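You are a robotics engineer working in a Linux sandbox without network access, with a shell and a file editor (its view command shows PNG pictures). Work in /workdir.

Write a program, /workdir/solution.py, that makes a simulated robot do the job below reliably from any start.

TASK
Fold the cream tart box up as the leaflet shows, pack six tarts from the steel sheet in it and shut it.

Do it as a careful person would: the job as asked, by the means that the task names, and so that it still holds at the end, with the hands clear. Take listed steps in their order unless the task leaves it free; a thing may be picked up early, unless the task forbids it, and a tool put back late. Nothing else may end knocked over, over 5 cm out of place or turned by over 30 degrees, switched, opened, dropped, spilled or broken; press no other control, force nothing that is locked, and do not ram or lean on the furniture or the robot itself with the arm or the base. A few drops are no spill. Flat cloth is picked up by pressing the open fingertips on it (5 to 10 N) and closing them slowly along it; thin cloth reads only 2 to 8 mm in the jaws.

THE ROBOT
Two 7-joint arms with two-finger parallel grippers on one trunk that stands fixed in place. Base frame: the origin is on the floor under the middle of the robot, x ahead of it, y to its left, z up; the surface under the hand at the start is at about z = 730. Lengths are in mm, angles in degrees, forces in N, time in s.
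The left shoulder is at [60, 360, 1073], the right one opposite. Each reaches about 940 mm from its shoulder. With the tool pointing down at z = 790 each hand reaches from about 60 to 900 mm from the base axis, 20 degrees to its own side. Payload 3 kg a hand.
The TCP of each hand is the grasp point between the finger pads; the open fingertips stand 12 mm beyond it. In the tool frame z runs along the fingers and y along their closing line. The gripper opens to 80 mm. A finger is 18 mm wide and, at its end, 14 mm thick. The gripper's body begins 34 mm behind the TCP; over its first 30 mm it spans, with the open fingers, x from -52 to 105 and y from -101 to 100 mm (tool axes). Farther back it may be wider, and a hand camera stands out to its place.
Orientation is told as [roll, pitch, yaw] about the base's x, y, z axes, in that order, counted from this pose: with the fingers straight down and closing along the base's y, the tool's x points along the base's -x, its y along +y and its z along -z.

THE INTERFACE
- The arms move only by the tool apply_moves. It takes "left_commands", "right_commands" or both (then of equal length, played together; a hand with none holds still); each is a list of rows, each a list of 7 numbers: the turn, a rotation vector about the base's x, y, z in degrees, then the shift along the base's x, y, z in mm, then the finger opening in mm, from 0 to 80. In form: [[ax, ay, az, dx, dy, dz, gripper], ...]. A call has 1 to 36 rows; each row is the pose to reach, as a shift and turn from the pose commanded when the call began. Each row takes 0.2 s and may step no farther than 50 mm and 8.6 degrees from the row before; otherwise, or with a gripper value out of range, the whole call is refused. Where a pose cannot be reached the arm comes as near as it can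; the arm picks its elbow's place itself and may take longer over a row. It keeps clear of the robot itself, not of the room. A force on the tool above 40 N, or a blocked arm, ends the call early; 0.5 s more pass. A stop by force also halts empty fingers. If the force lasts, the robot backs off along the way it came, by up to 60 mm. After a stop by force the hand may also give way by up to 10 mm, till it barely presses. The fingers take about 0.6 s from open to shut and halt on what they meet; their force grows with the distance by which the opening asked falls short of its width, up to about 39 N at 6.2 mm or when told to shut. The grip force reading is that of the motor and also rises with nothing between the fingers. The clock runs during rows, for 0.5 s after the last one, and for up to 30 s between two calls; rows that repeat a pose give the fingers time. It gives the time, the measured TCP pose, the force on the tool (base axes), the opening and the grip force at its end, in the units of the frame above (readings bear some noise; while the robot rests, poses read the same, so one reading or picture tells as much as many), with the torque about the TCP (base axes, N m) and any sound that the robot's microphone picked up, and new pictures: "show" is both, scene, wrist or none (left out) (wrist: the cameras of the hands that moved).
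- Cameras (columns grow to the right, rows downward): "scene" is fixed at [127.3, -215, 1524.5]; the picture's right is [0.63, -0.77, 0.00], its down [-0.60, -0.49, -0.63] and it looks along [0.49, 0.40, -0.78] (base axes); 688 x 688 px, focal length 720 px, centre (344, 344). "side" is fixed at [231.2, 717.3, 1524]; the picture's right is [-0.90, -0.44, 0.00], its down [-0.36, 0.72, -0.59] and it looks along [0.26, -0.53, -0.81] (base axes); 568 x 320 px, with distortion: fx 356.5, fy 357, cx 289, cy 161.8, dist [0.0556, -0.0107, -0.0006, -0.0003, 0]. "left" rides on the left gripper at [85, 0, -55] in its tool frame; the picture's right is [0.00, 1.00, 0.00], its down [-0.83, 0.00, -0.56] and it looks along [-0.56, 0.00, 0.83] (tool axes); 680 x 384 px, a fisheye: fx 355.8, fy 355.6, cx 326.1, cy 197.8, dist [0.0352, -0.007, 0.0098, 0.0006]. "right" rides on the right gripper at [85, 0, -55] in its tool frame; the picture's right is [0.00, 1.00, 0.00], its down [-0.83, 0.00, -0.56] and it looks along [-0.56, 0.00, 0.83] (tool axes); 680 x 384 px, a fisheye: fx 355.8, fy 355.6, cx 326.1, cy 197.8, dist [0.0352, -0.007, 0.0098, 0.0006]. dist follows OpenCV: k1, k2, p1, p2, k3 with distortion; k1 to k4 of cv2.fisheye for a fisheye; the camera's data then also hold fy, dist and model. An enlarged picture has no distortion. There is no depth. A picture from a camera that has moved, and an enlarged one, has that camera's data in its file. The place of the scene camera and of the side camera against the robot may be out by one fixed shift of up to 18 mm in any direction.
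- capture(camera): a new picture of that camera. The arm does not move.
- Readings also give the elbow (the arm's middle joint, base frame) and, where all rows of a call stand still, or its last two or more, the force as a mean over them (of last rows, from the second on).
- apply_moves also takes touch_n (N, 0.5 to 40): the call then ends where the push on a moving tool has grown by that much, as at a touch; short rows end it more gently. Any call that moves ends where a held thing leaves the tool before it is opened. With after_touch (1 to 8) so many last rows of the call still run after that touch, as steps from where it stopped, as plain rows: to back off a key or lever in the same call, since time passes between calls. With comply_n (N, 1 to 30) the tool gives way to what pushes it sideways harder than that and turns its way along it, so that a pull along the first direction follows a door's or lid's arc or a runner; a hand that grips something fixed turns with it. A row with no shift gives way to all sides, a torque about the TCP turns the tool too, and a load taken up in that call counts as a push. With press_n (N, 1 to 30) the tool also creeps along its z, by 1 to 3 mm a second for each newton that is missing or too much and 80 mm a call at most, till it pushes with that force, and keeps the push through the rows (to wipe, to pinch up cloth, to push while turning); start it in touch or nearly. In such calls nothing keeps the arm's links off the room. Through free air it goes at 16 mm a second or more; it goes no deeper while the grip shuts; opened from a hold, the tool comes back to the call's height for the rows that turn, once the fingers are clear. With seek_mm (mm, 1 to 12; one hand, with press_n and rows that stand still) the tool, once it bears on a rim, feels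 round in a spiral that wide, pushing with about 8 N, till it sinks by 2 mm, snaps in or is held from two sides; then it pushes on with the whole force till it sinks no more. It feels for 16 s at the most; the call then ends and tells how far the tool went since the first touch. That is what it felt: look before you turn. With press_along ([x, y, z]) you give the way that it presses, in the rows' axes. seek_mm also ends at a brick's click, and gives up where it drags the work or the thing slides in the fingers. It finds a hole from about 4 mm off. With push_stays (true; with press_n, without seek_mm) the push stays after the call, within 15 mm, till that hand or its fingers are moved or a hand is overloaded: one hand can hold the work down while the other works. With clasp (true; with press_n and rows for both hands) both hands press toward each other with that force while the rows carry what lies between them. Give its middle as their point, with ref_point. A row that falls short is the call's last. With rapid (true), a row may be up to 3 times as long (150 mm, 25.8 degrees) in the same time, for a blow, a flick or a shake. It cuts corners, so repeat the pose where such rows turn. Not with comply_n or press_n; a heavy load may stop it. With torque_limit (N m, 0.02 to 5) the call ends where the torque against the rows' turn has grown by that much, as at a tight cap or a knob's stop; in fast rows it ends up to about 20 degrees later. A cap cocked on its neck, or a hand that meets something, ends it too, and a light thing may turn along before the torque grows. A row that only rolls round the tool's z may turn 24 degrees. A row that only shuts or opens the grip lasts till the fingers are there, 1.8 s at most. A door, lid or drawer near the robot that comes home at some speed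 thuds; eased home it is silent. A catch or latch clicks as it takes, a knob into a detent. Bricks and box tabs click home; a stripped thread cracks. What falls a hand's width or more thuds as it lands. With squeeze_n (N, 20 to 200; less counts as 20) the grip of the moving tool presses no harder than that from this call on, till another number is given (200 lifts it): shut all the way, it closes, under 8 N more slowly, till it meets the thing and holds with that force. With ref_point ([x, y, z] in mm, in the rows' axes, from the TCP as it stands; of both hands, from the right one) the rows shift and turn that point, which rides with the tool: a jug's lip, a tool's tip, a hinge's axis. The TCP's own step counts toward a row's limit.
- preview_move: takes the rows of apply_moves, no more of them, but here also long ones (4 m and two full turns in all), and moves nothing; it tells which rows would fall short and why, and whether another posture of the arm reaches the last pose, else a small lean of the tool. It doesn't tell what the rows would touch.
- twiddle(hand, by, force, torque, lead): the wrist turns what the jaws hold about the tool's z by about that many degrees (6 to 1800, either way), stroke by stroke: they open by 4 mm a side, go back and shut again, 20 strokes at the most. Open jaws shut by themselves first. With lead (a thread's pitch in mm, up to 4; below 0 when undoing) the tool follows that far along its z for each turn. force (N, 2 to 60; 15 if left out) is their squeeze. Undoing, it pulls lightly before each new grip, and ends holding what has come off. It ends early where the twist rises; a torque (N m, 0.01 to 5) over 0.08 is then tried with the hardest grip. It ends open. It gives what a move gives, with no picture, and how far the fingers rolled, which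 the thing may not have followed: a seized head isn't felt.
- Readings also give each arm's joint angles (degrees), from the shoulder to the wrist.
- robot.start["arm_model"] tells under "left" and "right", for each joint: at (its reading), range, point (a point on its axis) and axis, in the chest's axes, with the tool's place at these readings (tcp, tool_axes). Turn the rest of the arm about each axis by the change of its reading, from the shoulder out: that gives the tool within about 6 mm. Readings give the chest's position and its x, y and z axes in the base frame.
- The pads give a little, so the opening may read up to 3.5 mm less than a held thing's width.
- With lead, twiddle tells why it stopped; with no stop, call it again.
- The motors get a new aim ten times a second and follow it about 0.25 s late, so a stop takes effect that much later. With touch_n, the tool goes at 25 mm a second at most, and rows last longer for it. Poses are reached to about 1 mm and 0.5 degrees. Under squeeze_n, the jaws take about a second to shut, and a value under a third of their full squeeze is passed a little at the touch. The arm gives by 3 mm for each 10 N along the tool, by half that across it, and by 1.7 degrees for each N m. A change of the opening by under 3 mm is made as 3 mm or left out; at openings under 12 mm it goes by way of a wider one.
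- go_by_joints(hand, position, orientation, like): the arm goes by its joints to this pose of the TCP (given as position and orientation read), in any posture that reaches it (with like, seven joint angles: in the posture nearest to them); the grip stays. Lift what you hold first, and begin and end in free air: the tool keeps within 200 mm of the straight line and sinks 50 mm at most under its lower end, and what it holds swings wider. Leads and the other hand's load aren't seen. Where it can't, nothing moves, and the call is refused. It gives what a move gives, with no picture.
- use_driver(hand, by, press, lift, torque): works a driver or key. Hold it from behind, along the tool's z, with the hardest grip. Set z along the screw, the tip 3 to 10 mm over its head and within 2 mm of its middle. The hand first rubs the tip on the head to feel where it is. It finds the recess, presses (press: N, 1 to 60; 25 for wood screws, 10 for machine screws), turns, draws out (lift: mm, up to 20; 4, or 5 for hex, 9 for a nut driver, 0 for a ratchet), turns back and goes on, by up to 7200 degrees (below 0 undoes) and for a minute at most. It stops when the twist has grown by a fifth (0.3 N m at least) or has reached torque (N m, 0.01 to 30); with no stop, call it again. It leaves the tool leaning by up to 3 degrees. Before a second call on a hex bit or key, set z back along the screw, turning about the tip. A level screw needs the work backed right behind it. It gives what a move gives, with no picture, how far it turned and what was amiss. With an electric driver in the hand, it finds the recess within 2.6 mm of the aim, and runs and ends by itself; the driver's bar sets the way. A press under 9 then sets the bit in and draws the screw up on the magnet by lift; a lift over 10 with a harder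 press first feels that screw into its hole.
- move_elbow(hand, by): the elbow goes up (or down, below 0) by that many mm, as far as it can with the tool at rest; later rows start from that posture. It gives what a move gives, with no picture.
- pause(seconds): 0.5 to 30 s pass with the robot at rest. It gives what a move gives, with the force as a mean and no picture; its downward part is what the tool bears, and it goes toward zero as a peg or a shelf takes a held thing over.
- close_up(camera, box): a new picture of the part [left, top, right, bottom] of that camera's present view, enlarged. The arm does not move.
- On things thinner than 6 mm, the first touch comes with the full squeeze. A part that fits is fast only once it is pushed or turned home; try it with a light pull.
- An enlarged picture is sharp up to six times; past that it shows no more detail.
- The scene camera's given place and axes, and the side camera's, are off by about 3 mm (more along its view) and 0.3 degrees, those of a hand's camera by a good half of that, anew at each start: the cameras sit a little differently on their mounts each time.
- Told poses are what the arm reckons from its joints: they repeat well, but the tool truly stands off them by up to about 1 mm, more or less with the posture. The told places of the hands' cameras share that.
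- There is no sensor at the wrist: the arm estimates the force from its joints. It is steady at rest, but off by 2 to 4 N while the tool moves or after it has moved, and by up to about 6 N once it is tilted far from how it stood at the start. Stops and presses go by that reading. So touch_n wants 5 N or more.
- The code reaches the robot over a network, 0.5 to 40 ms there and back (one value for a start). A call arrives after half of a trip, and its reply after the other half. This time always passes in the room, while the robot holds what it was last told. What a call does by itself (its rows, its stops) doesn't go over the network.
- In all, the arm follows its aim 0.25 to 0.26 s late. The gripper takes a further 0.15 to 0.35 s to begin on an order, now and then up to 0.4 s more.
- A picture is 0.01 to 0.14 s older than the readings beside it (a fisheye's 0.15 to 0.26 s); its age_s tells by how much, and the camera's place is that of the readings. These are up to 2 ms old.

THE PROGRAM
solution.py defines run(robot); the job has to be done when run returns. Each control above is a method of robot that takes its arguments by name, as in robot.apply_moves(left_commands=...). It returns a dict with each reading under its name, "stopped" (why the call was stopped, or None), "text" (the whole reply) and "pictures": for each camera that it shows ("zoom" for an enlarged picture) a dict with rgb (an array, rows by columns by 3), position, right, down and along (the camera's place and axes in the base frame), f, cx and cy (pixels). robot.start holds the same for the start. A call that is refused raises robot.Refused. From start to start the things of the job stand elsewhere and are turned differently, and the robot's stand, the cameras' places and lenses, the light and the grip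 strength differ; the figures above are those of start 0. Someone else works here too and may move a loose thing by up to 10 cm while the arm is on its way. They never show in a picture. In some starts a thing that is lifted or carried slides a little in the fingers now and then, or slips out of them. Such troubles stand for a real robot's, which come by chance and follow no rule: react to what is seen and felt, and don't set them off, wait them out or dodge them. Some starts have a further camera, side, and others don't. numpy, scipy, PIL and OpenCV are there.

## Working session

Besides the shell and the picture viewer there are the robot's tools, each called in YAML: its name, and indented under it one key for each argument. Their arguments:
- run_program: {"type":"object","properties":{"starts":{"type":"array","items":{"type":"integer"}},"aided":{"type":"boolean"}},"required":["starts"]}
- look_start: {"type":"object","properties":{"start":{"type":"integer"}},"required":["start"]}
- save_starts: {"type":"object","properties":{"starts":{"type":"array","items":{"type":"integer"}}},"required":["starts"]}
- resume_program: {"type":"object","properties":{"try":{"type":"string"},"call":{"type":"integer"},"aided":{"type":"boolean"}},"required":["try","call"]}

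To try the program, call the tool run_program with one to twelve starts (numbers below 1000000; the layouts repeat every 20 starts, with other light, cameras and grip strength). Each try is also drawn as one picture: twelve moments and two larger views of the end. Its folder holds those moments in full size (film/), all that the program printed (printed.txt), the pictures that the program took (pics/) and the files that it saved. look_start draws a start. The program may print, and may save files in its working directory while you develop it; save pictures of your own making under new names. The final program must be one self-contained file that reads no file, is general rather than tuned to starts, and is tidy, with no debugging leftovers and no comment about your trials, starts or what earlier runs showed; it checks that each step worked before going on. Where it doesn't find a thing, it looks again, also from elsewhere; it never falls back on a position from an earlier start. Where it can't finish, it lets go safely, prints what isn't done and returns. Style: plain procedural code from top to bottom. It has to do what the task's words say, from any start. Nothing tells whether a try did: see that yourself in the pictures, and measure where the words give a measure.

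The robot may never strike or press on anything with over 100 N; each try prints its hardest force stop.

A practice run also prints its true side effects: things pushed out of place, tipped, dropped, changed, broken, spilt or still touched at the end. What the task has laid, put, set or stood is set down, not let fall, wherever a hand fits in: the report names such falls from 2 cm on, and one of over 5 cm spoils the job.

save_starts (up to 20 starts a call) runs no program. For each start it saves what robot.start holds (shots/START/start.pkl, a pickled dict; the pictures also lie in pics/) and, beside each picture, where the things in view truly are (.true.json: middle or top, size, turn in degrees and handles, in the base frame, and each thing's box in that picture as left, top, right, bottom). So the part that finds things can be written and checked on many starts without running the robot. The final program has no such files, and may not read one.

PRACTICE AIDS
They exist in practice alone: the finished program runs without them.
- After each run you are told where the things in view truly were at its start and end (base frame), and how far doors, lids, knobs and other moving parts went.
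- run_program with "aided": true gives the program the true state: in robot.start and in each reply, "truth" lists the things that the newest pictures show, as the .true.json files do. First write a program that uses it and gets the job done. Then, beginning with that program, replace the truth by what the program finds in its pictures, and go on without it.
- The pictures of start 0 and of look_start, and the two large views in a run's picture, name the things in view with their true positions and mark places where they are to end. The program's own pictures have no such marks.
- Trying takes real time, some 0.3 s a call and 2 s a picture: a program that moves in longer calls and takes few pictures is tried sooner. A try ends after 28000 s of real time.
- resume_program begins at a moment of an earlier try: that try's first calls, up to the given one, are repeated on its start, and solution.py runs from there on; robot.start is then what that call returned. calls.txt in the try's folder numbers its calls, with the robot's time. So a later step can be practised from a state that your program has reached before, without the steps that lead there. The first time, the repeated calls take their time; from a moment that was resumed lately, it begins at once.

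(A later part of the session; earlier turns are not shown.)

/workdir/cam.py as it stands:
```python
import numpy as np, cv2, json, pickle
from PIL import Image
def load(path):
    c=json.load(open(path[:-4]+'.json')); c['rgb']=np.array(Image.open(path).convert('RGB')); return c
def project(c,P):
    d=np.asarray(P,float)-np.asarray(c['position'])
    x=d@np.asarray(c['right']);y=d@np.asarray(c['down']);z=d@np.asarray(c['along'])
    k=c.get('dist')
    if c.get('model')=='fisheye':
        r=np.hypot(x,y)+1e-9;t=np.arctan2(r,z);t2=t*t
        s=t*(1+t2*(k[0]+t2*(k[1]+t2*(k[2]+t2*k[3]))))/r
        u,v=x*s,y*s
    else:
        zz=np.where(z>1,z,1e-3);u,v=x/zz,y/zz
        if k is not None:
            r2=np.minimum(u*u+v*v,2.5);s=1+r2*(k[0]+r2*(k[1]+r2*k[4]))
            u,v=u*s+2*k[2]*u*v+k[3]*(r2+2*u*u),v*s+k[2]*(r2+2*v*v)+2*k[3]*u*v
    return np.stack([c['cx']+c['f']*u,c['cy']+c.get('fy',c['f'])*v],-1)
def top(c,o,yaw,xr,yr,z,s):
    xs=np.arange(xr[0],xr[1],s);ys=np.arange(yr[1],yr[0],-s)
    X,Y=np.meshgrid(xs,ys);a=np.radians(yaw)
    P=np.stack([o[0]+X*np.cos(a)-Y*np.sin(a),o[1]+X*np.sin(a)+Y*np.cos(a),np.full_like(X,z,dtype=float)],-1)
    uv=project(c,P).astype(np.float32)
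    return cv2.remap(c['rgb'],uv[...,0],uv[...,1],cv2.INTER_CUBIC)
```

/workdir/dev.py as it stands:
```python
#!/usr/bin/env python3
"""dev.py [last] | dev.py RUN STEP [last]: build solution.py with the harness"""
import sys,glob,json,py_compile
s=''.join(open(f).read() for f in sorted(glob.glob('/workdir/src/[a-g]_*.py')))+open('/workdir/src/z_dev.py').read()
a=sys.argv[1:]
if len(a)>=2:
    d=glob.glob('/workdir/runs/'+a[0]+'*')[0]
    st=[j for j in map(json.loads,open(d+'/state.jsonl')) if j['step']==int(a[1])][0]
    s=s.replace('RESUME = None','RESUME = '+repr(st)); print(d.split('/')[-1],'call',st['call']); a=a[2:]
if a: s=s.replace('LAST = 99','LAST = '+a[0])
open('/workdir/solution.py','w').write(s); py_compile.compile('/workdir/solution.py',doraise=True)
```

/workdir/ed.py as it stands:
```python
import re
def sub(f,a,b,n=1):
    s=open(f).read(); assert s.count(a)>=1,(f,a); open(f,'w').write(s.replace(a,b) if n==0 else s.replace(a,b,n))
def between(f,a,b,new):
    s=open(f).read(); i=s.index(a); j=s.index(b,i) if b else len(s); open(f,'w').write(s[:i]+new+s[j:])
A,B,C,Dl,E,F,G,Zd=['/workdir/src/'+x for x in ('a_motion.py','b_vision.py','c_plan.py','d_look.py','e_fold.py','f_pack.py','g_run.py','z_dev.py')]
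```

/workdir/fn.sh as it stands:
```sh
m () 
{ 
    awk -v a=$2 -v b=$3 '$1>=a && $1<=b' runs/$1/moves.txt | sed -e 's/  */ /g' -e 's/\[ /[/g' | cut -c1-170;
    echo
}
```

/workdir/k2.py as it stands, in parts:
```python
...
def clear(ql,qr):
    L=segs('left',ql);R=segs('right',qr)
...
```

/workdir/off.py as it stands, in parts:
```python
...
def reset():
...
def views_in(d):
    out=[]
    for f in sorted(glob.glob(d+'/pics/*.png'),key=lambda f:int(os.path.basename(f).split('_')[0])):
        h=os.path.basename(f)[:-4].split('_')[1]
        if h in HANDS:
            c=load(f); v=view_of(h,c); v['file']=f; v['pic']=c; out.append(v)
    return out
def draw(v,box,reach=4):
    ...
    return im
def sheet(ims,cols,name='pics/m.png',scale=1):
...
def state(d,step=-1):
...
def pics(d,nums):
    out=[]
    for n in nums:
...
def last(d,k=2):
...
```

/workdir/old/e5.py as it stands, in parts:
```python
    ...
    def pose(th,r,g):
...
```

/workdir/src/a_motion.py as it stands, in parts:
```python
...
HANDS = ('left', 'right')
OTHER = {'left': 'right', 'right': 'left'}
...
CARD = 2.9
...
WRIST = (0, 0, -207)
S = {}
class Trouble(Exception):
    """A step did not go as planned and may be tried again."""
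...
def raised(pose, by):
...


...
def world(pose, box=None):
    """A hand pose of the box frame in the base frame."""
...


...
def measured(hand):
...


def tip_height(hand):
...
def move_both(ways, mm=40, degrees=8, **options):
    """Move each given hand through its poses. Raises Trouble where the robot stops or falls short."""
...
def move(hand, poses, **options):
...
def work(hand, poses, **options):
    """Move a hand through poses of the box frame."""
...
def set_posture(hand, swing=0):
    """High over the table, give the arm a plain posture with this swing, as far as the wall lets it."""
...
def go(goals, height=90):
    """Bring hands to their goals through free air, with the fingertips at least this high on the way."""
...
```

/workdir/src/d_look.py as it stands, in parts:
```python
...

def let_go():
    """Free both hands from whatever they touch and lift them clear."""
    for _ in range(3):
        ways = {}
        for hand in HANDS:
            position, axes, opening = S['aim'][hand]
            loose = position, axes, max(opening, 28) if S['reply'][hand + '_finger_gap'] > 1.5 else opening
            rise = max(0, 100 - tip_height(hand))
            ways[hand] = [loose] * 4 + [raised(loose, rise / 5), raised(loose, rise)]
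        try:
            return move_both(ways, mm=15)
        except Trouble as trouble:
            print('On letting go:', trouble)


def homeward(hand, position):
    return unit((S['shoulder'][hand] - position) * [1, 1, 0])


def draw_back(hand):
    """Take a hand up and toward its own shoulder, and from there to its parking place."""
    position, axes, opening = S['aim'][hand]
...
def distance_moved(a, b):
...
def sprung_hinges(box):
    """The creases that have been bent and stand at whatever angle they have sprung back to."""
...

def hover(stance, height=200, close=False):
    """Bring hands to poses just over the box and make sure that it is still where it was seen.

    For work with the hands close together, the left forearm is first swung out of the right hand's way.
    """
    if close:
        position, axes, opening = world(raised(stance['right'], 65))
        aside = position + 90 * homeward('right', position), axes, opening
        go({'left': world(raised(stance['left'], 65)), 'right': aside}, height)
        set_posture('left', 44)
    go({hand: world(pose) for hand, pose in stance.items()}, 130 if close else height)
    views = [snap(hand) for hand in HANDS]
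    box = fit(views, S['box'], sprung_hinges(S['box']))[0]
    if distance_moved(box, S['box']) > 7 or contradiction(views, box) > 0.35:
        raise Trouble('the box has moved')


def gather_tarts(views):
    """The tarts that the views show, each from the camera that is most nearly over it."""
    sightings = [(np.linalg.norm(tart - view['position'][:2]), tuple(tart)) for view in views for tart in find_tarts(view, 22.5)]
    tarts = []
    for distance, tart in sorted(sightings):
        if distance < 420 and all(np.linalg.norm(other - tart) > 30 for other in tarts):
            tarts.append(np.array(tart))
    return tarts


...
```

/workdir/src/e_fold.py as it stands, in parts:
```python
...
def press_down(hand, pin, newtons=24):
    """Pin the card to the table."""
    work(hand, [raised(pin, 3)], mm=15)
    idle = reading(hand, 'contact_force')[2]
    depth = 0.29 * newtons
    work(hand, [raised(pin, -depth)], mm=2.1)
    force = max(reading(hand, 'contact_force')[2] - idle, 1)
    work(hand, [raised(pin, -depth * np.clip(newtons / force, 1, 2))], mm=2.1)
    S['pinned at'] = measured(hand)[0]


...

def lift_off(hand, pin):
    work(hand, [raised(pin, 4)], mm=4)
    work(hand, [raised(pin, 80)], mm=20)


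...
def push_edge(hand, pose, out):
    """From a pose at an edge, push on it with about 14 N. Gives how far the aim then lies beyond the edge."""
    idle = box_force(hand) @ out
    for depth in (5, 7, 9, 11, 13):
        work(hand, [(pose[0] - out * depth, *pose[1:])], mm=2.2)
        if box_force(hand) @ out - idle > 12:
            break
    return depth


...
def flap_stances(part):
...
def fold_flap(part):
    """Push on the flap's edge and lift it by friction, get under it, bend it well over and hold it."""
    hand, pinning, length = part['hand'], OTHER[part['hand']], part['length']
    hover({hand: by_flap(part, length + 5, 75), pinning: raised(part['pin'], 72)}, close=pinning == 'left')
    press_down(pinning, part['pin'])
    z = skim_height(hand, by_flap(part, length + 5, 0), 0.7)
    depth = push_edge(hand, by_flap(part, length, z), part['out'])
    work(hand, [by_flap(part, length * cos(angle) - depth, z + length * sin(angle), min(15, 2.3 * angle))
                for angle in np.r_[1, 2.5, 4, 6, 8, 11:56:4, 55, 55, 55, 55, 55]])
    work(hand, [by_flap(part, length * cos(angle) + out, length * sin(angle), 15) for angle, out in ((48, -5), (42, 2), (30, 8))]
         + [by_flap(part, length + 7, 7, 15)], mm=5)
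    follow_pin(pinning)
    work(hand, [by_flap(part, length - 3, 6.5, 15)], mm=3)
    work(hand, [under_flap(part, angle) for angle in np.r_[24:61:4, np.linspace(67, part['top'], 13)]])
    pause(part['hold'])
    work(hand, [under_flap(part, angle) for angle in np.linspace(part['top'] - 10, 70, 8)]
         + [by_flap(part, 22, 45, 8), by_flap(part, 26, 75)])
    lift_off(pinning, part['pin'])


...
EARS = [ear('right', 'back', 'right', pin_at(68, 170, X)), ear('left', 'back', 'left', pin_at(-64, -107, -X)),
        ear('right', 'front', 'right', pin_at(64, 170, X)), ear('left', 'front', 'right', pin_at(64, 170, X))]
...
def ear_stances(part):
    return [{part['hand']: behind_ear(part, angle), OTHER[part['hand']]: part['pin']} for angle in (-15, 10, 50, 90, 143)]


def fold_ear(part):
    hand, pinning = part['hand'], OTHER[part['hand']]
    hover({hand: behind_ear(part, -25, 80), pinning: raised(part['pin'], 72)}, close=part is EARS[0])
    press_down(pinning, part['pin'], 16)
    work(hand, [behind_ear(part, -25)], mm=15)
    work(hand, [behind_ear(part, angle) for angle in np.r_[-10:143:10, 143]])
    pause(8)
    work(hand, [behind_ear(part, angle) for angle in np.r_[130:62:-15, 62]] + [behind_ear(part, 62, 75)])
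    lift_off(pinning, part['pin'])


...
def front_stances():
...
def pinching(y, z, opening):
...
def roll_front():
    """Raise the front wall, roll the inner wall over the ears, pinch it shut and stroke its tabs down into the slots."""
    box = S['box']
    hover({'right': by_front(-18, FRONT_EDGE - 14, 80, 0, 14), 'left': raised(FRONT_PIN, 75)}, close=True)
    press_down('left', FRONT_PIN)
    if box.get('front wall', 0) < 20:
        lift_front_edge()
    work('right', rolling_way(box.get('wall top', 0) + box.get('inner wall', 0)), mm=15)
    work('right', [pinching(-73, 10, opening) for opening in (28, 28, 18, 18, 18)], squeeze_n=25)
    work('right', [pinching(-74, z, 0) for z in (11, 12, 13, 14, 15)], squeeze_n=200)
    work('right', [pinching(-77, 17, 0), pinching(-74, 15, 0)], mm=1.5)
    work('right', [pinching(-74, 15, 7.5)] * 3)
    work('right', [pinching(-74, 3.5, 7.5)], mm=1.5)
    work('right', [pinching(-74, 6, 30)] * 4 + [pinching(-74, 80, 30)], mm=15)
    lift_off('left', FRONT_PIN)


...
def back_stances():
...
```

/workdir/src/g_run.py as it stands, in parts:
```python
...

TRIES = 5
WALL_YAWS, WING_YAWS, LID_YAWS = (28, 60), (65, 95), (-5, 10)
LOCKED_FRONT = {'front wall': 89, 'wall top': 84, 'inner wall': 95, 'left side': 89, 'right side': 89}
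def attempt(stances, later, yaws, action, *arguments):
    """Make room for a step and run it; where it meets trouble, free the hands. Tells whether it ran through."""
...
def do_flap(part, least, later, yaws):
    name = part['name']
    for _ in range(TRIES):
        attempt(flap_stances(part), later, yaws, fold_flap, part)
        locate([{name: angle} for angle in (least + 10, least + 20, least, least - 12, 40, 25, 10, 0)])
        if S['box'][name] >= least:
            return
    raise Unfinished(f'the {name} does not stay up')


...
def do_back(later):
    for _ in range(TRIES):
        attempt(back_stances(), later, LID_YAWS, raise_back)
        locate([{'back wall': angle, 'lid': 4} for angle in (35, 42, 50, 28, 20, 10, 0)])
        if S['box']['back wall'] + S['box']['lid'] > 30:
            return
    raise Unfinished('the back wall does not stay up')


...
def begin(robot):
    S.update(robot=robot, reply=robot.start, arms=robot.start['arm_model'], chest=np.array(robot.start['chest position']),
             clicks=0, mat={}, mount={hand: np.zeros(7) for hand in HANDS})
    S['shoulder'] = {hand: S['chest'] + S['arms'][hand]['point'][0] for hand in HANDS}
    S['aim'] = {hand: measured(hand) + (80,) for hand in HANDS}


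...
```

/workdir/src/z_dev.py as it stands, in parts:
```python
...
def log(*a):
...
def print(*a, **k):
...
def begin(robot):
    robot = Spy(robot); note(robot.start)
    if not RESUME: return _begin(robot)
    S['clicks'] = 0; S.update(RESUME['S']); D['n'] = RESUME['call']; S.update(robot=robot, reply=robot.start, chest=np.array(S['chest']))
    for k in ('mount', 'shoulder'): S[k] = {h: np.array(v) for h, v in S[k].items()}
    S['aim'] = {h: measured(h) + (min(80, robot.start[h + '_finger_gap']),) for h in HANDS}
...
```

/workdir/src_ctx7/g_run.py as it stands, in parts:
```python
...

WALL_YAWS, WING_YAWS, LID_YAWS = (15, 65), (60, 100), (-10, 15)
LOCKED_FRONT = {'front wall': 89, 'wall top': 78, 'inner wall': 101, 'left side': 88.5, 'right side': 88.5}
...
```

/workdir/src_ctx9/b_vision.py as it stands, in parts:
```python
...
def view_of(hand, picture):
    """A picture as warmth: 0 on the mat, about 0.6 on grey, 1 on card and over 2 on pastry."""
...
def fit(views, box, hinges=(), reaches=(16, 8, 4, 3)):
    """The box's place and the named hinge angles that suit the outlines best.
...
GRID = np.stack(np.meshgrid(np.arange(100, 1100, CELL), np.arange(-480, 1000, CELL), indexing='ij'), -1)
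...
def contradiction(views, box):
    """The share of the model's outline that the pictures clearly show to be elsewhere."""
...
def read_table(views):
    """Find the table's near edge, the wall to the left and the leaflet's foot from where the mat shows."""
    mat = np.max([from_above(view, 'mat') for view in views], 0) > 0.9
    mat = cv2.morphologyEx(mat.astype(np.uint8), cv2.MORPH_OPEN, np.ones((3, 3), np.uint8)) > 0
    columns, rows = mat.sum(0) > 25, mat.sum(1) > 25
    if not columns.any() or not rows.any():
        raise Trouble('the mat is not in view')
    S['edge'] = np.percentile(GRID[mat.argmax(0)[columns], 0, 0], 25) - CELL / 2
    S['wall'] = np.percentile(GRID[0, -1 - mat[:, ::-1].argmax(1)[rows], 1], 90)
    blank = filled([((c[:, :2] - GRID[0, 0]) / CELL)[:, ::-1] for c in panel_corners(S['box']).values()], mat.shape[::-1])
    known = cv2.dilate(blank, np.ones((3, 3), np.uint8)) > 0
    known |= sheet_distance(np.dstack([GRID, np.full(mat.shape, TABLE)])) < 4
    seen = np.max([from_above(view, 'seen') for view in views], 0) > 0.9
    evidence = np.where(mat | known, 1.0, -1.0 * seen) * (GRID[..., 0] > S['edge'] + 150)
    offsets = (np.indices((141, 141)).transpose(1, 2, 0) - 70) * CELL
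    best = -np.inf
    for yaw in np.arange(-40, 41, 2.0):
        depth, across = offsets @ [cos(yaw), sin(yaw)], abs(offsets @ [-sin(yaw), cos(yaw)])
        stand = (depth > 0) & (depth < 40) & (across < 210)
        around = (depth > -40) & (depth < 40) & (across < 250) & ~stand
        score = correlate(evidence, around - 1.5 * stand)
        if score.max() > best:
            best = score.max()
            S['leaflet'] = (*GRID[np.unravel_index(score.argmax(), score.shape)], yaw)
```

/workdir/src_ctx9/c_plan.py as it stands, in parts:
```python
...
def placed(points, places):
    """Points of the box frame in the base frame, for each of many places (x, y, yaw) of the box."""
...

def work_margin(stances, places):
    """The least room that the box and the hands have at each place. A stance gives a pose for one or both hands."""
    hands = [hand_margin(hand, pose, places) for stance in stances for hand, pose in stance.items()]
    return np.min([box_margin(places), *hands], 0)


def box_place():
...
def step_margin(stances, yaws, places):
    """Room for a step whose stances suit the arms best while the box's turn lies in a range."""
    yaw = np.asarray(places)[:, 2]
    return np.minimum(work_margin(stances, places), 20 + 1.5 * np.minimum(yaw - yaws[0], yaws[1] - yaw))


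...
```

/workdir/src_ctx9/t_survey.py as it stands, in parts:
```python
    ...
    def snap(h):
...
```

```bash
cd /workdir; cat > t10.py <<'EOF'
from off import *
d='runs/087_start21'
state(d,10)
print(sorted(os.listdir(d+'/pics'))[-4:])
calls=[l.split() for l in open(d+'/calls.txt')]
caps=[int(c[0]) for c in calls if c[-1]=='capture']
n=caps.index(268)+1
fs=sorted(glob.glob(d+'/pics/*.png')); print(len(fs),len(caps),n)
vs=[view_of(os.path.basename(f)[:-4].split('_')[1],load(f)) for f in fs[n-2:n]]
for v,f in zip(vs,fs[n-2:n]): v['pic']=load(f); print(f)
b,ag,sp=fit(vs,S['box'],sprung_hinges(S['box']))
print(S['box'],b,ag,sp,contradiction(vs,S['box']),contradiction(vs,b))
sheet([draw(v,S['box'],16) for v in vs],2,scale=0.8)
EOF
python3 t10.py
```

```text
['371_left.json', '371_left.png', '372_right.json', '372_right.png']
102 98 68
runs/087_start21/pics/281_left.png
runs/087_start21/pics/282_right.png
{'x': 568.5402177343965, 'y': 405.1645063567362, 'yaw': 88.96889746280114, 'right side': 89, 'left side': 89, 'right back ear': 82, 'left back ear': 82, 'right front ear': 82, 'left front ear': 82, 'front wall': 89, 'wall top': 84, 'inner wall': 95, 'left wing': 90.19363096135686, 'right wing': 88.73868810369062} {'x': 567.8335768104488, 'y': 403.44259320510685, 'yaw': 88.89259823928958, 'right side': 89, 'left side': 89, 'right back ear': 82, 'left back ear': 82, 'right front ear': 82, 'left front ear': 82, 'front wall': 89, 'wall top': 84, 'inner wall': 95, 'left wing': 90.05711320622768, 'right wing': 88.02198370729126} 278 0.42349171622536136 0.4719626168224299 0.24069478908188585
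```

View /workdir/pics/m.png

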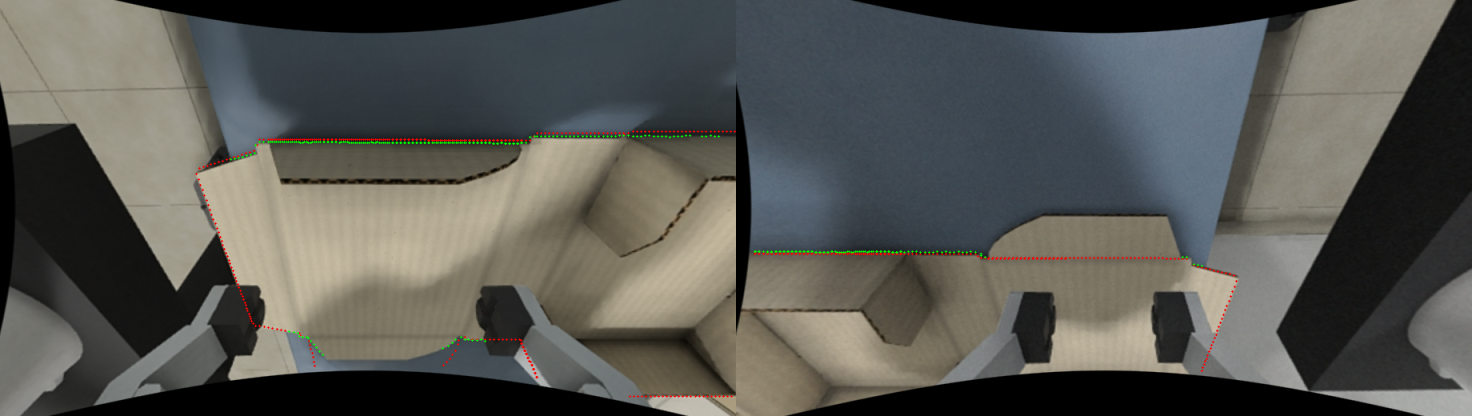

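```bash
cd /workdir; cat >> off.py <<'EOF'
def at_call(d,call,k=2):
    caps=[int(c[0]) for c in (l.split() for l in open(d+'/calls.txt')) if c[-1]=='capture']
    nums=sorted(int(os.path.basename(f).split('_')[0]) for f in glob.glob(d+'/pics/*.png'))
    n=len(nums)-len(caps)+sum(c<=call for c in caps)
    return pics(d,nums[n-k:n])
EOF
cat > t10.py <<'EOF'
from off import *
d='runs/087_start21'
state(d,10)
vs=at_call(d,268)
b,ag,sp=fit(vs,S['box'],sprung_hinges(S['box']))
print({k:round(v,1) for k,v in b.items()},ag,sp,contradiction(vs,S['box']),contradiction(vs,b))
sheet([draw(v,S['box'],16) for v in vs],2,scale=0.8)
EOF
python3 t10.py
```

```text
{'x': 578.1, 'y': 404.8, 'yaw': 89.1, 'right side': 89, 'left side': 89, 'right back ear': 82, 'left back ear': 82, 'right front ear': 82, 'left front ear': 82, 'front wall': 89, 'wall top': 84, 'inner wall': 95, 'left wing': 90.2, 'right wing': 87.6} 106 2.061523553002124 0.2786885245901639 0.19186046511627908
```

View /workdir/pics/m.png

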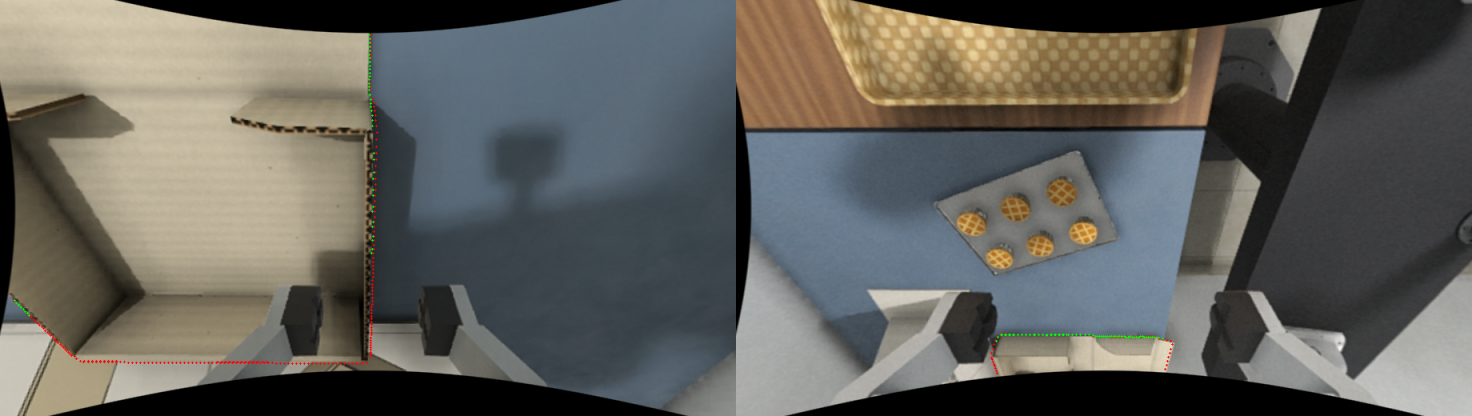

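```bash
cd /workdir; python3 - <<'EOF'
from ed import *
sub(E, "push on it with about 14 N", "push on it with about 17 N")
sub(E, "for depth in (5, 7, 9, 11, 13):", "for depth in (7, 9, 11, 13):")
sub(E, "- idle > 12:", "- idle > 15:")
sub(E, "    S['pinned at'] = measured(hand)[0]\n", "    S['pinned at'] = measured(hand)[0]\n")
sub(E, """    work(hand, [raised(pin, 3)], mm=15)
    idle""", """    work(hand, [raised(pin, 3)], mm=15)
    S['pinning'] = hand
    idle""")
sub(E, """def lift_off(hand, pin):
""", """def lift_off(hand, pin):
    S['pinning'] = None
""")
sub(G, "clicks=0, mat", "clicks=0, pinning=None, mat")
sub(Zd, "S['clicks'] = 0;", "S['clicks'] = 0; S['pinning'] = None;")
between(Dl, "def let_go():", "def homeward", '''def let_go():
    """Free both hands from whatever they touch and lift them clear. A pinning hand holds the card down till last."""
    for _ in range(4):
        pinning, S['pinning'] = S['pinning'], None
        ways = {}
        for hand in HANDS:
            position, axes, opening = S['aim'][hand]
            gap = S['reply'][hand + '_finger_gap']
            loose = position, axes, min(gap + 24, 80) if S['reply'][hand + '_finger_force'] > 1 else opening
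            rise = max(0, 100 - tip_height(hand))
            ways[hand] = [loose] * 4 + [raised(loose, rise / 5), raised(loose, rise)]
        try:
            if pinning:
                move(pinning, [raised((*measured(pinning), 80), CARD - 3 - tip_height(pinning))], mm=2)
                move(OTHER[pinning], ways.pop(OTHER[pinning]), mm=15)
            return move_both(ways, mm=15)
        except Trouble as trouble:
            print('On letting go:', trouble)


''')
between(Dl, "def hover(", "def gather_tarts", '''def hover(stance, height=200, ahead=()):
    """Bring hands to poses just over the box and make sure that it is still where it was seen.

    Where the stances ahead bring the wrists close, the left forearm is first swung out of the right hand's way.
    """
    if any(wrists_apart(coming, [box_place()])[0] < 5 for coming in ahead):
        position, axes, opening = world(raised(stance['right'], 65))
        aside = position + 90 * homeward('right', position), axes, opening
        go({'left': world(raised(stance['left'], 65)), 'right': aside}, height)
        set_posture('left', 44)
        height = 130
    go({hand: world(pose) for hand, pose in stance.items()}, height)
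    views = [snap(hand) for hand in HANDS]
    box, _, spread = fit(views, S['box'], sprung_hinges(S['box']))
    doubted = S.pop('doubted', None)
    confirmed = doubted and distance_moved(doubted, S['box']) < 3
    if not confirmed and (distance_moved(box, S['box']) > 5 + 3 * min(spread, 4) or contradiction(views, box) > 0.35):
        S['doubted'] = S['box']
        raise Trouble('the box seems to have moved')


''')
sub(E, "close=pinning == 'left')", "ahead=flap_stances(part))")
sub(E, "close=part is EARS[0])", "ahead=ear_stances(part))")
sub(E, "close=True)", "ahead=front_stances())")
sub(C, "def work_margin(", '''def wrists(stance, places):
    return [placed([stance[hand][0] + stance[hand][1] @ WRIST], places)[:, 0, :2] for hand in HANDS]


def wrists_apart(stance, places):
    """Room between the right wrist and the left one's joint, which stands out toward its shoulder."""
    left, right = wrists(stance, places)
    homewards = S['shoulder']['left'][:2] - left
    return np.linalg.norm(left + 88 * homewards / np.linalg.norm(homewards, axis=1)[:, None] - right, axis=1) - 172


def arms_margin(stance, places):
    """Both arms have room where the wrists keep apart, or where the wall lets the left forearm swing outward."""
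    return np.maximum(wrists_apart(stance, places), S['wall'] - np.minimum(wrists(stance, places)[0][:, 1] + 315, 745))


def work_margin(''')
sub(C, """    return np.minimum(work_margin(stances, places), 20 + 1.5 * np.minimum(yaw - yaws[0], yaws[1] - yaw))""",
"""    arms = [arms_margin(stance, places) for stance in stances if len(stance) == 2]
    return np.min([work_margin(stances, places), 20 + 1.5 * np.minimum(yaw - yaws[0], yaws[1] - yaw), *arms], 0)""")
sub(E, "for angle in (-15, 10, 50, 90, 143)]", "for angle in (-15, 10, 50, 90, 138)]")
sub(E, "np.r_[-10:143:10, 143]", "np.r_[-10:138:10, 138]")
sub(E, "np.r_[130:62:-15, 62]]", "np.r_[125:62:-15, 62]]")
between(E, "    work('right', [pinching(-73, 10, opening) for opening", "    work('right', [pinching(-74, 15, 7.5)] * 3)", '''    work('right', [pinching(-65.5, 10, 25)] * 4, squeeze_n=200)
    for z in (10, 12, 14, 16, 18, 18):
        gap = S['reply']['right_finger_gap']
        if gap > 14:
            work('right', [pinching(-79.8 + gap / 2, z, gap - 7)] * 4)
    work('right', [pinching(-73.5, 16, 0)] * 4)
''')
sub(E, "pinching(-74, 15, 7.5)", "pinching(-73.5, 15, 7.5)")
sub(E, "pinching(-74, 3.5, 7.5)", "pinching(-73.5, 3.5, 7.5)")
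sub(G, "TRIES = 5", "TRIES = 6")
sub(G, """        attempt(flap_stances(part), later, yaws, fold_flap, part)""", """        through = attempt(flap_stances(part), later, yaws, fold_flap, part)""")
sub(G, "if S['box'][name] >= least:", "if through and S['box'][name] >= least:")
sub(G, """        attempt(back_stances(), later, LID_YAWS, raise_back)""", """        through = attempt(back_stances(), later, LID_YAWS, raise_back)""")
sub(G, "if S['box']['back wall'] + S['box']['lid'] > 30:", "if through and S['box']['back wall'] + S['box']['lid'] > 30:")
sub(G, "(65, 95)", "(60, 100)")
EOF
cat t6.py; python3 -c "
import pickle; L=pickle.load(open('/workdir/layouts.pkl','rb')); print(type(L), list(L)[:30] if isinstance(L,dict) else len(L))"; ls shots | head -30 | tr '\n' ' '
```

```text
exec(open('off.py').read())
import pickle
L=pickle.load(open('layouts.pkl','rb'))
def why(st,p):
    P=p[None]; c=[('box',box_margin(P)[0])]
    for i,s in enumerate(st):
        c+=[(f'{h[0]}{i}',hand_margin(h,q,P)[0]) for h,q in s.items()]
    return ' '.join('%s:%.0f'%kv for kv in sorted(c,key=lambda kv:kv[1])[:3])
for s,l in L.items():
    reset(); S.update(l); S['sheet top']=26; S['wall']=max(S['wall'],650); print(s,'edge',S['edge'],'leaflet',np.array(S['leaflet']),box_place())
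    walls=[flap_stances(p) for p in SIDES]+[ear_stances(p) for p in EARS]+[front_stances()]
    lid=back_stances()+pack_stances()+shut_stances()
    J=[(p['name'],walls[i],sum(walls[i+1:],[]),WALL_YAWS,{p['name']:80}) for i,p in enumerate(SIDES+EARS)]+[('front',walls[6],[],WALL_YAWS,LOCKED_FRONT)]
    J+=[(p['name'],flap_stances(p),flap_stances(WINGS[1]),WING_YAWS,{p['name']:90}) for p in WINGS]+[('tuck',flap_stances(TUCK),lid,LID_YAWS,{'tuck':65}),('back',back_stances(),lid,LID_YAWS,{'back wall':35}),('pack',pack_stances(),lid,LID_YAWS,{}),('shut',shut_stances(),[],LID_YAWS,{})]
    for name,st,later,yaws,upd in J:
        if name=='shut': S['sheet top']=10
        t=time.time(); goal,best=best_place(st,later,yaws); room=step_margin(st,yaws,[box_place()])[0]
        if not(room>=min(best-5,4)):
            S['box']={**S['box'],**dict(zip(PLACE,goal))}; print('   %-16s room %.0f -> %s %.0f %.1fs  %s'%(name,room,goal,best,time.time()-t,why(st,goal)))
        elif room<4: print('   %-16s stays %.0f'%(name,room))
        S['box']={**S['box'],**upd}
<class 'dict'> [20, 21, 24, 25, 27, 33]
0 1 10 11 12 13 14 15 16 17 18 19 2 3 4 5 6 7 8 9 
```

```bash
cd /workdir; ls shots/0 shots/0/pics; cat > t11.py <<'EOF'
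exec(open('off.py').read())
import pickle
L=pickle.load(open('layouts.pkl','rb')); out={}
for s in range(20):
    reset(); st=pickle.load(open(f'shots/{s}/start.pkl','rb'))
    T={}; tarts=[]
    for f in glob.glob(f'shots/{s}/pics/*.true.json'):
        j=json.load(open(f)); j=j if isinstance(j,list) else j.get('things',j)
        for t in j:
            if t['name']=='tart': tarts.append(tuple(t['centre'][:2]))
            else: T[t['name']]=t
    tarts=list(set(tarts)); b=T['cream tart box']
    S['box']={'x':b['centre'][0],'y':b['centre'][1],'yaw':b['yaw']}
    S['sheet']=cv2.minAreaRect(np.float32(tarts)); S['sheet top']=26
    vs=[view_of(h,st['pictures'][h]) for h in HANDS]
    read_table(vs)
    lf=T.get('leaflet')
    k=[k for k in L if k%20==s]
    print(s,len(tarts),S['edge'],S['wall'],np.array(S['leaflet']),lf and (lf['centre'],lf['yaw']),[(L[i]['edge'],L[i]['wall'],np.array(L[i]['leaflet'])) for i in k])
    out[s]={k:S[k] for k in ('box','sheet','edge','wall','leaflet')}; out[s]['lf']=lf
pickle.dump(out,open('lay20.pkl','wb'))
EOF
python3 t11.py | sed 's/np.float64//g'
```

```text
shots/0:
pics
start.pkl

shots/0/pics:
000_left.json
000_left.png
000_left.true.json
000_right.json
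000_right.png
000_right.true.json
000_scene.json
000_scene.png
000_scene.true.json
000_side.json
000_side.png
000_side.true.json
0 6 390.0 840.0 [752. 196.   2.] None [((390.0), (832.0), array([752., 196.,   2.]))]
1 6 466.0 832.0 [672. 384.  -2.] ([765.0, 374.0, 863.0], -91.0) [((290.0), (832.0), array([672., 384.,  -2.]))]
2 6 379.0 780.0 [652. 264.  -4.] None []
3 6 430.0 776.0 [676. 256.   8.] ([774.0, 266.0, 863.0], -81.0) []
4 6 382.0 724.0 [640. 288.   2.] ([738.0, 290.0, 863.0], -89.0) [((290.0), (572.0), array([644., 288.,   2.]))]
5 6 534.0 720.0 [932.  16.   0.] ([703.0, 292.0, 863.0], -96.0) [((238.0), (721.6), array([608., 308.,  -6.]))]
6 6 494.0 780.0 [752. 228.  -2.] ([848.0, 227.0, 863.0], -92.0) []
7 6 486.0 684.0 [732. -12.  12.] None [((290.0), (680.0), array([736., -12.,  10.]))]
8 6 390.0 772.0 [640. 208.  -2.] None []
9 6 523.0 772.0 [988.  32.   2.] ([766.0, 275.0, 863.0], -95.0) []
10 6 434.0 784.0 [660. 128.  10.] None []
11 6 414.0 720.0 [772. 128.  12.] None []
12 6 406.0 776.0 [708. 124.   2.] None []
13 6 546.0 680.0 [724.  32.   2.] ([817.0, 35.0, 863.0], -89.0) [((238.0), (676.0), array([720.,  32.,   2.]))]
14 6 478.0 780.0 [812. 252.  -2.] None []
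15 6 482.0 724.0 [932.  16.   0.] ([726.0, 234.0, 863.0], -95.0) []
16 6 338.0 668.0 [736. 100. -10.] None []
17 6 330.0 628.0 [720.  76. -14.] None []
18 6 390.0 780.0 [704. 316.  -2.] None []
19 6 498.0 784.0 [788. 288.   8.] None []
```

```bash
cd /workdir; sed -i "s/S\['wall'\]=max(S\['wall'\],650)/S['wall']=724 if s==24 else S['wall']/" t6.py; sed -i "s/        c+=\[(f'{h\[0\]}{i}',hand_margin(h,q,P)\[0\]) for h,q in s.items()\]/&\n        if len(s)==2: c+=[(f'arms{i}',arms_margin(s,P)[0])]/" t6.py; sed -i "s/why(st,goal)))/why(st,goal)),'apart %.0f'%min([wrists_apart(q,[goal])[0] for q in st if len(q)==2]+[99]))/" t6.py; python3 t6.py | sed -e 's/  */ /g' | cut -c1-130
```

```text
20 edge 390.0 leaflet [752. 196. 2.] [540.96 283.33 -22.23]
 right side room -55 -> [553. 284. 29.] 22 0.1s r0:22 r1:22 box:24 apart -15
 left side room 4 -> [535. 290. 31.] 21 0.1s l1:21 l0:22 box:33 apart -16
 right back ear room -7 -> [520. 278. 36.] 20 0.1s r3:20 box:23 l0:33 apart -56
 right front ear room 3 -> [511. 290. 31.] 20 0.1s r2:20 r1:21 l0:26 apart 99
 left front ear room -141 -> [445. 233. 14.] -1 0.1s box:-1 r0:1 l0:17 apart 99
 front room -47 -> [484. 341. 28.] 20 0.0s r1:22 box:26 l0:26 apart 20
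 left wing room -108 -> [655. 239. 93.] 9 0.1s box:9 r0:9 r1:9 apart 38
 right wing stays 3
 tuck room -104 -> [505. 173. 9.] 21 0.0s r0:21 r1:21 r2:21 apart 42
21 edge 290.0 leaflet [672. 384. -2.] [487.92 308.03 42.58]
 right side room 1 -> [468. 308. 42.] 20 0.1s box:20 r1:44 l0:49 apart -1
 right front ear room 3 -> [465. 317. 39.] 21 0.1s r0:21 r1:23 box:26 apart 99
 left front ear room -150 -> [372. 290. 16.] 2 0.1s r0:6 l0:7 l1:7 apart 90
 front room 2 -> [414. 347. 28.] 20 0.0s r1:21 l0:23 l1:23 apart 15
 left wing room -95 -> [567. 392. 90.] 18 0.1s r0:18 r1:18 r2:18 apart -8
 tuck room -136 -> [357. 236. -3.] 20 0.0s r0:20 r1:20 r2:20 apart 3
24 edge 290.0 leaflet [644. 288. 2.] [412.65 182.82 8.57]
 right side room -29 -> [447. 170. 33.] 20 0.1s r0:20 r1:21 box:26 apart 15
 left side room -12 -> [402. 212. 27.] 16 0.1s box:16 l1:16 l0:33 apart -6
 right back ear stays 1
 left front ear room 4 -> [396. 230. 22.] 11 0.1s r0:12 l0:23 l1:23 apart 99
 left wing room -45 -> [555. 170. 92.] 8 0.1s box:8 r0:8 r1:8 apart 54
 tuck room -103 -> [495. 170. 10.] 20 0.0s r0:31 r1:31 r2:31 apart 43
25 edge 238.0 leaflet [608. 308. -6.] [411.17 173.89 -1.68]
 right side room -25 -> [389. 224. 27.] 3 0.1s box:3 r1:3 r0:8 apart -3
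 left side room 1 -> [368. 266. 19.] 6 0.1s box:7 l1:7 l0:23 apart -25
 right back ear room -23 -> [392. 224. 27.] 0 0.1s arms1:0 arms2:0 arms3:0 apart -63
 left front ear stays 1
 front room 1 -> [413. 290. 28.] 20 0.0s box:24 arms2:28 l0:32 apart 28
 left wing room -40 -> [503. 155. 77.] -1 0.1s box:-1 l3:-1 r0:-0 apart 25
 right wing room -1 -> [497. 131. 84.] 7 0.1s box:7 l0:7 l1:7 apart 65
 tuck room -91 -> [434. 188. 10.] 20 0.0s arms0:35 arms3:37 arms2:46 apart 35
27 edge 290.0 leaflet [736. -12. 10.] [441.13 116.67 16.66]
 right side room 1 -> [462. 152. 32.] 25 0.1s box:25 r0:34 r1:35 apart 16
 right front ear room 3 -> [399. 203. 25.] 16 0.1s box:19 l0:31 l1:31 apart 99
 left wing room -65 -> [582. 158. 73.] 20 0.1s arms0:20 arms3:25 r0:27 apart 13
 tuck room -84 -> [555. 137. 10.] 20 0.0s r0:22 r1:22 r2:22 apart 53
33 edge 238.0 leaflet [720. 32. 2.] [537.74 152.58 34.51]
 right side room 3 -> [440. 164. 29.] 22 0.1s r1:27 box:36 r0:54 apart 10
 right back ear room 1 -> [476. 140. 28.] 20 0.1s r0:20 box:29 r1:35 apart -40
 right front ear room 3 -> [410. 188. 28.] 20 0.1s box:21 l0:37 l1:37 apart 99
 left wing room -67 -> [536. 131. 66.] 21 0.1s arms0:21 arms2:23 arms3:30 apart 5
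 tuck room -118 -> [536. 131. 10.] 20 0.0s r0:39 r1:39 r2:39 apart 53
```

```bash
cd /workdir; python3 - <<'EOF'
from ed import *
sub(Dl, "[box_place()])[0] < 5 for coming", "[box_place()])[0] < 35 for coming")
sub(E, "ahead=flap_stances(part))", "ahead=flap_stances(part) if pinning == 'left' else ())")
sub(E, "ahead=ear_stances(part))", "ahead=ear_stances(part) if pinning == 'left' else ())")
sub(B, "S['wall'] = np.percentile(GRID[0, -1 - mat[:, ::-1].argmax(1)[rows], 1], 90)", "S['wall'] = max(620, np.percentile(GRID[0, -1 - mat[:, ::-1].argmax(1)[rows], 1], 90))")
EOF
./dev.py 087_start21 10 12
```

```text
087_start21 call 264
```

resume_program:
  try: "087_start21"
  call: 264
  aided: true

```text
start 21: the program ran to its end; ended at 734 s after 108 calls; force stops 0; side effects: none; picture: runs/089_start21/film.png
truly, at the start (base frame, mm): cream tart box middle [488.0, 308.0, 731.0], turned 43.0 degrees; tart middle [587.0, 66.0, 744.0], turned -149.0 degrees; cream tart box inside top [487.0, 309.0, 733.0], turned 43.0 degrees; tart middle [451.0, 14.0, 744.0], turned 111.0 degrees; tart middle [477.0, -55.0, 744.0], turned 136.0 degrees; tart middle [545.0, -29.0, 744.0], turned -174.0 degrees; tart middle [519.0, 40.0, 744.0], turned 161.0 degrees; tart middle [613.0, -4.0, 744.0], turned -124.0 degrees; basket middle [505.0, -275.0, 748.0], turned -90.0 degrees; cream tart box right side middle [572.0, 385.0, 731.0], turned to 0.0 degrees (shut 90.0, open 0.0); cream tart box right back ear middle [505.0, 458.0, 731.0], turned to 0.0 degrees (shut 90.0, open 0.0); cream tart box back wall middle [421.0, 381.0, 731.0], turned to -0.0 degrees (shut 90.0, open 0.0); leaflet middle [765.0, 373.0, 863.0], turned -91.0 degrees; cream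 tart box right front ear middle [641.0, 310.0, 731.0], turned to -0.0 degrees (shut 90.0, open 0.0); cream tart box front wall middle [555.0, 235.0, 731.0], turned to -0.0 degrees (shut 90.0, open 0.0); cream tart box wall top middle [573.0, 216.0, 731.0], turned to -0.0 degrees (shut 90.0, open 0.0)
truly, at the end (base frame, mm): cream tart box middle [362.0, 241.0, 732.0], turned -2.0 degrees; tart middle [587.0, 66.0, 744.0], turned -149.0 degrees; cream tart box inside top [362.0, 243.0, 733.0], turned -2.0 degrees; tart middle [451.0, 14.0, 744.0], turned 111.0 degrees; tart middle [477.0, -55.0, 744.0], turned 136.0 degrees; tart middle [545.0, -29.0, 744.0], turned -174.0 degrees; tart middle [519.0, 40.0, 744.0], turned 161.0 degrees; tart middle [613.0, -4.0, 744.0], turned -124.0 degrees; cream tart box wall top middle [360.0, 168.0, 777.0], turned to 82.0 degrees (shut 90.0, open 0.0); cream tart box inner wall middle [360.0, 171.0, 755.0], turned to 97.0 degrees (shut 90.0, open 0.0); cream tart box front wall middle [360.0, 164.0, 754.0], turned to 89.4 degrees (shut 90.0, open 0.0); cream tart box right front ear middle [423.0, 166.0, 754.0], turned to 89.6 degrees (shut 90.0, open 0.0); cream tart box right side middle [454.0, 239.0, 754.0], turned to 89.4 degrees (shut 90.0, open 0.0); cream tart box left front ear middle [297.0, 170.0, 755.0], turned to 89.6 degrees (shut 90.0, open 0.0); cream tart box left side middle [270.0, 244.0, 754.0], turned to 88.8 degrees (shut 90.0, open 0.0); cream tart box right back ear middle [431.0, 313.0, 754.0], turned to 89.3 degrees (shut 90.0, open 0.0)
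truly, parts that move: cream tart box right side turns from 90 (shut) to 0 (open) degrees: 0 at the start, 0 to 142.7 on the way, 89.4 at the end; cream tart box right back ear turns from 90 (shut) to 0 (open) degrees: 0 at the start, -18.8 to 151 on the way, 89.3 at the end; cream tart box back wall turns from 90 (shut) to 0 (open) degrees: -0 at the start, -0.5 to 0.6 on the way, -0 at the end; cream tart box right front ear turns from 90 (shut) to 0 (open) degrees: -0 at the start, -18.8 to 159.4 on the way, 89.6 at the end; cream tart box front wall turns from 90 (shut) to 0 (open) degrees: -0 at the start, -0 to 91.3 on the way, 89.4 at the end; cream tart box wall top turns from 90 (shut) to 0 (open) degrees: -0 at the start, -0 to 97.9 on the way, 82 at the end; cream tart box right lid wing turns from 90 (shut) to 0 (open) degrees: 0 at the start, 0 to 154.3 on the way, 92.1 at the end; cream tart box lid turns from 90 (shut) to 0 (open) degrees: -0 at the start, -0 to 0.2 on the way, 0 at the end
Trouble: stopped in row 2 (left hand): the arm was blocked (arm near the other arm); the commanded pose is now the measured one
Trouble: stopped in row 5 (left hand): the arm was blocked (hand on something outside); the commanded pose is now the measured one
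Trouble: stopped in row 6 (right hand): the arm was blocked (hand on the other arm); the commanded pose is now the measured one
Trouble: stopped in row 5 (right hand): the arm was blocked (hand on something outside); the commanded pose is now the measured one
Trouble: stopped in row 4 (left hand): the arm was blocked (forearm on the other arm); the commanded pose is now the measured one
Trouble: stopped in row 3 (left hand): the arm was blocked (arm near the other arm); the commanded pose is now the measured one
Not done: the tuck does not stay up
```

```bash
cd /workdir; cat > lg.sh <<'EOF'
#!/bin/bash
# lg.sh RUN [width] [fromstep]
for d in runs/$1*; do echo "== $d"; python3 - $d ${2:-190} ${3:-0} <<'PY'
import sys,re
d,w,s=sys.argv[1],int(sys.argv[2]),int(sys.argv[3]); on=s==0; last={}
for l in open(d+'/log.txt'):
    if ' STEP ' in l: on=int(l.split()[3])>=s
    if '     fit' in l or '  room ' in l or '!! stopped' in l: continue
    l=re.sub(r"\{'left': array.*",'',l); l=re.sub(r' \(the readings are from.*|; the commanded pose.*|out of reach, approached as far as the arm can','',l)
    if ' located ' in l:
        a,_,b=l.partition('|'); out=[]
        for k,part in (('m',a),('t',b)):
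            def keep(m):
                key=k+m.group(1); v=int(m.group(2)); old=last.get(key,0)
                if abs(v-old)<3: return ''
                last[key]=v; return m.group(0)
            out.append(re.sub(r' (\w+)=(-?\d+)',keep,part.rstrip('\n')))
        l='|'.join(out).replace('located moved','loc').replace('TRUE ','').replace(' t0)',')')
    if on: print(re.sub(r' +',' ',l.rstrip())[:w])
PY
done
EOF
./lg.sh 089 260
```

```text
== runs/089_start21
 264 563 STEP 10 do_flap tuck
 264 563 carry to [356. 230. -2.]
 278 593 loc 1.8 (355.9 229.8 -1.5) rs=89 ls=89 rbe=82 lbe=82 rfe=82 lfe=82 fw=89 wt=84 iw=95 lw=91 rw=89 | (356 229 -2) lbe=89 lw=92 ls=90 rbe=88 rs=89 rw=92 wt=82 lfe=90 iw=97 fw=89 rfe=90
 288 606 PRINT Trouble: stopped in row 2 (left hand): the arm was blocked (arm near the other arm)
 294 616 loc 2.2 (356.5 231.9 -1.5) | (357 231 -2)
 304 630 PRINT Trouble: stopped in row 5 (left hand): the arm was blocked (hand on something outside)
 307 634 !! ['right hand : row 11 (row 11: the arm would meet the other arm; short by 4.0 mm and 0.0 degrees)']
 310 640 loc 2.9 (358.0 234.2 -1.4) | (358 233 -2)
 320 655 PRINT Trouble: stopped in row 6 (right hand): the arm was blocked (hand on the other arm)
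 323 659 !! ['right hand : row 11 (row 11: the arm would meet the other arm; short by 6.0 mm and 0.0 degrees)']
 326 664 loc 2.1 (359.4 235.5 -1.4) | (360 234 -2)
 333 674 PRINT Trouble: stopped in row 5 (right hand): the arm was blocked (hand on something outside)
 339 684 loc 2.4 (360.3 237.8 -1.4) | (361 237 -2)
 349 698 PRINT Trouble: stopped in row 4 (left hand): the arm was blocked (forearm on the other arm)
 355 708 loc 3.5 (361.5 241.0 -1.3) | (362 239 -2)
 365 722 PRINT Trouble: stopped in row 3 (left hand): the arm was blocked (arm near the other arm)
 368 726 !! ['right hand : row 12 (row 12: the arm would meet the other arm; short by 14.0 mm and 0.0 degrees)']
 371 732 loc 1.8 (361.9 242.7 -1.3) | (362 241 -2)
 372 734 PRINT Not done: the tuck does not stay up
```

```bash
cd /workdir; . fn.sh; m 089_start21 279 289;  m 089_start21 330 333; ls runs/089*/film; grep -n "tuck" runs/05[0-9]*/printed.txt | head -3 | cut -c1-150
```

```text
279 596.5 go L* [-0.5 315.3 75.3] F [-0.4 1. -0.9] g60.1/0.0 sw -1 ey 413 | R* [0.4 137.5 76.1] F [0.8 0.7 -1.1] g80.0/0.1 sw -1 ey -75 | 
282 598.2 press_down L [-0.5 315.2 75.3] F [-0.3 1.1 -0.9] g60.1/0.1 sw -1 ey 413 | R* [-0.7 136.6 7.6] F [1.1 1.2 0.5] g80.0/0.1 sw -2 ey -65 | 
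283 599.7 press_down L [-0.6 315.1 75.5] F [-0.3 1. -0.8] g60.1/0.1 sw -1 ey 413 | R* [0.3 138. 4.4] F [-0.3 -3.5 11.6] g80.0/0.1 sw -2 ey -64 | 
284 601.0 press_down L [-0.6 315. 75.6] F [-0.2 0.8 -0.8] g60.1/0.0 sw -1 ey 413 | R* [0.3 138.7 4.2] F [-2.2 -5.9 22.2] g80.0/0.0 sw -2 ey -64 | 
285 602.5 skim_height L* [0.3 314.8 2.9] F [-0.6 1.7 -0.5] g60.1/0.0 sw -3 ey 455 | R [0.3 138.7 4.2] F [-2.5 -6. 23.1] g80.0/0.1 sw -2 ey -64 | 
286 604.5 skim_height L* [0.9 314.2 0.3] F [-2. 0.6 4. ] g59.8/0.0 sw -3 ey 458 | R [0.7 138.8 4.2] F [-1.2 -4. 21.6] g80.0/0.0 sw -2 ey -64 | 
287 605.6 skim_height L* [-0.2 314.8 1.7] F [-0.7 1.2 -1. ] g60.1/0.0 sw -2 ey 457 | R [0.7 138.9 4.2] F [-1.4 -4.5 21.4] g80.0/0.0 sw -2 ey -64 | 
288 606.4 push_edge L* [0.6 314.1 1.5] F [-1.5 1.7 -0.5] g60.1/0.1 sw -2 ey 456 | R [1.1 138.6 4.6] F [1.2 0.2 0.2] g79.8/0.0 sw -1 ey -65 | 
289 607.5 let_go L [0.5 314.4 1.7] F [-1.6 1.6 -0.4] g60.1/0.1 sw -2 ey 456 | R* [1.1 139.3 4.7] F [-0.2 -3.3 7.6] g79.8/0.0 sw -1 ey -64 | 

330 669.5 press_down L [-0.2 315.1 75.5] F [-2.4 1.2 -0.5] g60.1/0.1 sw -1 ey 416 | R* [-0. 136.6 7.7] F [1.3 -0.2 -0.3] g80.0/0.1 sw 1 ey -67 | 
331 671.0 press_down L [-0.3 315. 75.6] F [-2.2 1.5 -0.5] g60.1/0.1 sw -1 ey 416 | R* [0.6 137.6 4.4] F [1.4 -2.4 10.9] g80.0/0.1 sw 1 ey -66 | 
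332 672.4 press_down L [-0.4 314.9 75.8] F [-2.4 1.2 -0.4] g60.1/0.0 sw -1 ey 416 | R* [0.9 139.2 4.2] F [-0.5 -5.4 21.7] g80.0/0.0 sw 1 ey -66 | 
333 674.1 skim_height L* [-0.6 315.4 4.1] F [-1. 0.6 -0.3] g60.1/0.1 sw -3 ey 459 | R [1.7 138.8 4.6] F [1. -0.5 2. ] g80.0/0.0 sw 1 ey -66 | 

00_0s.png
01_29s.png
02_53s.png
03_101s.png
04_130s.png
05_186s.png
06_231s.png
07_296s.png
08_371s.png
09_494s.png
10_613s.png
11_734s.png
```

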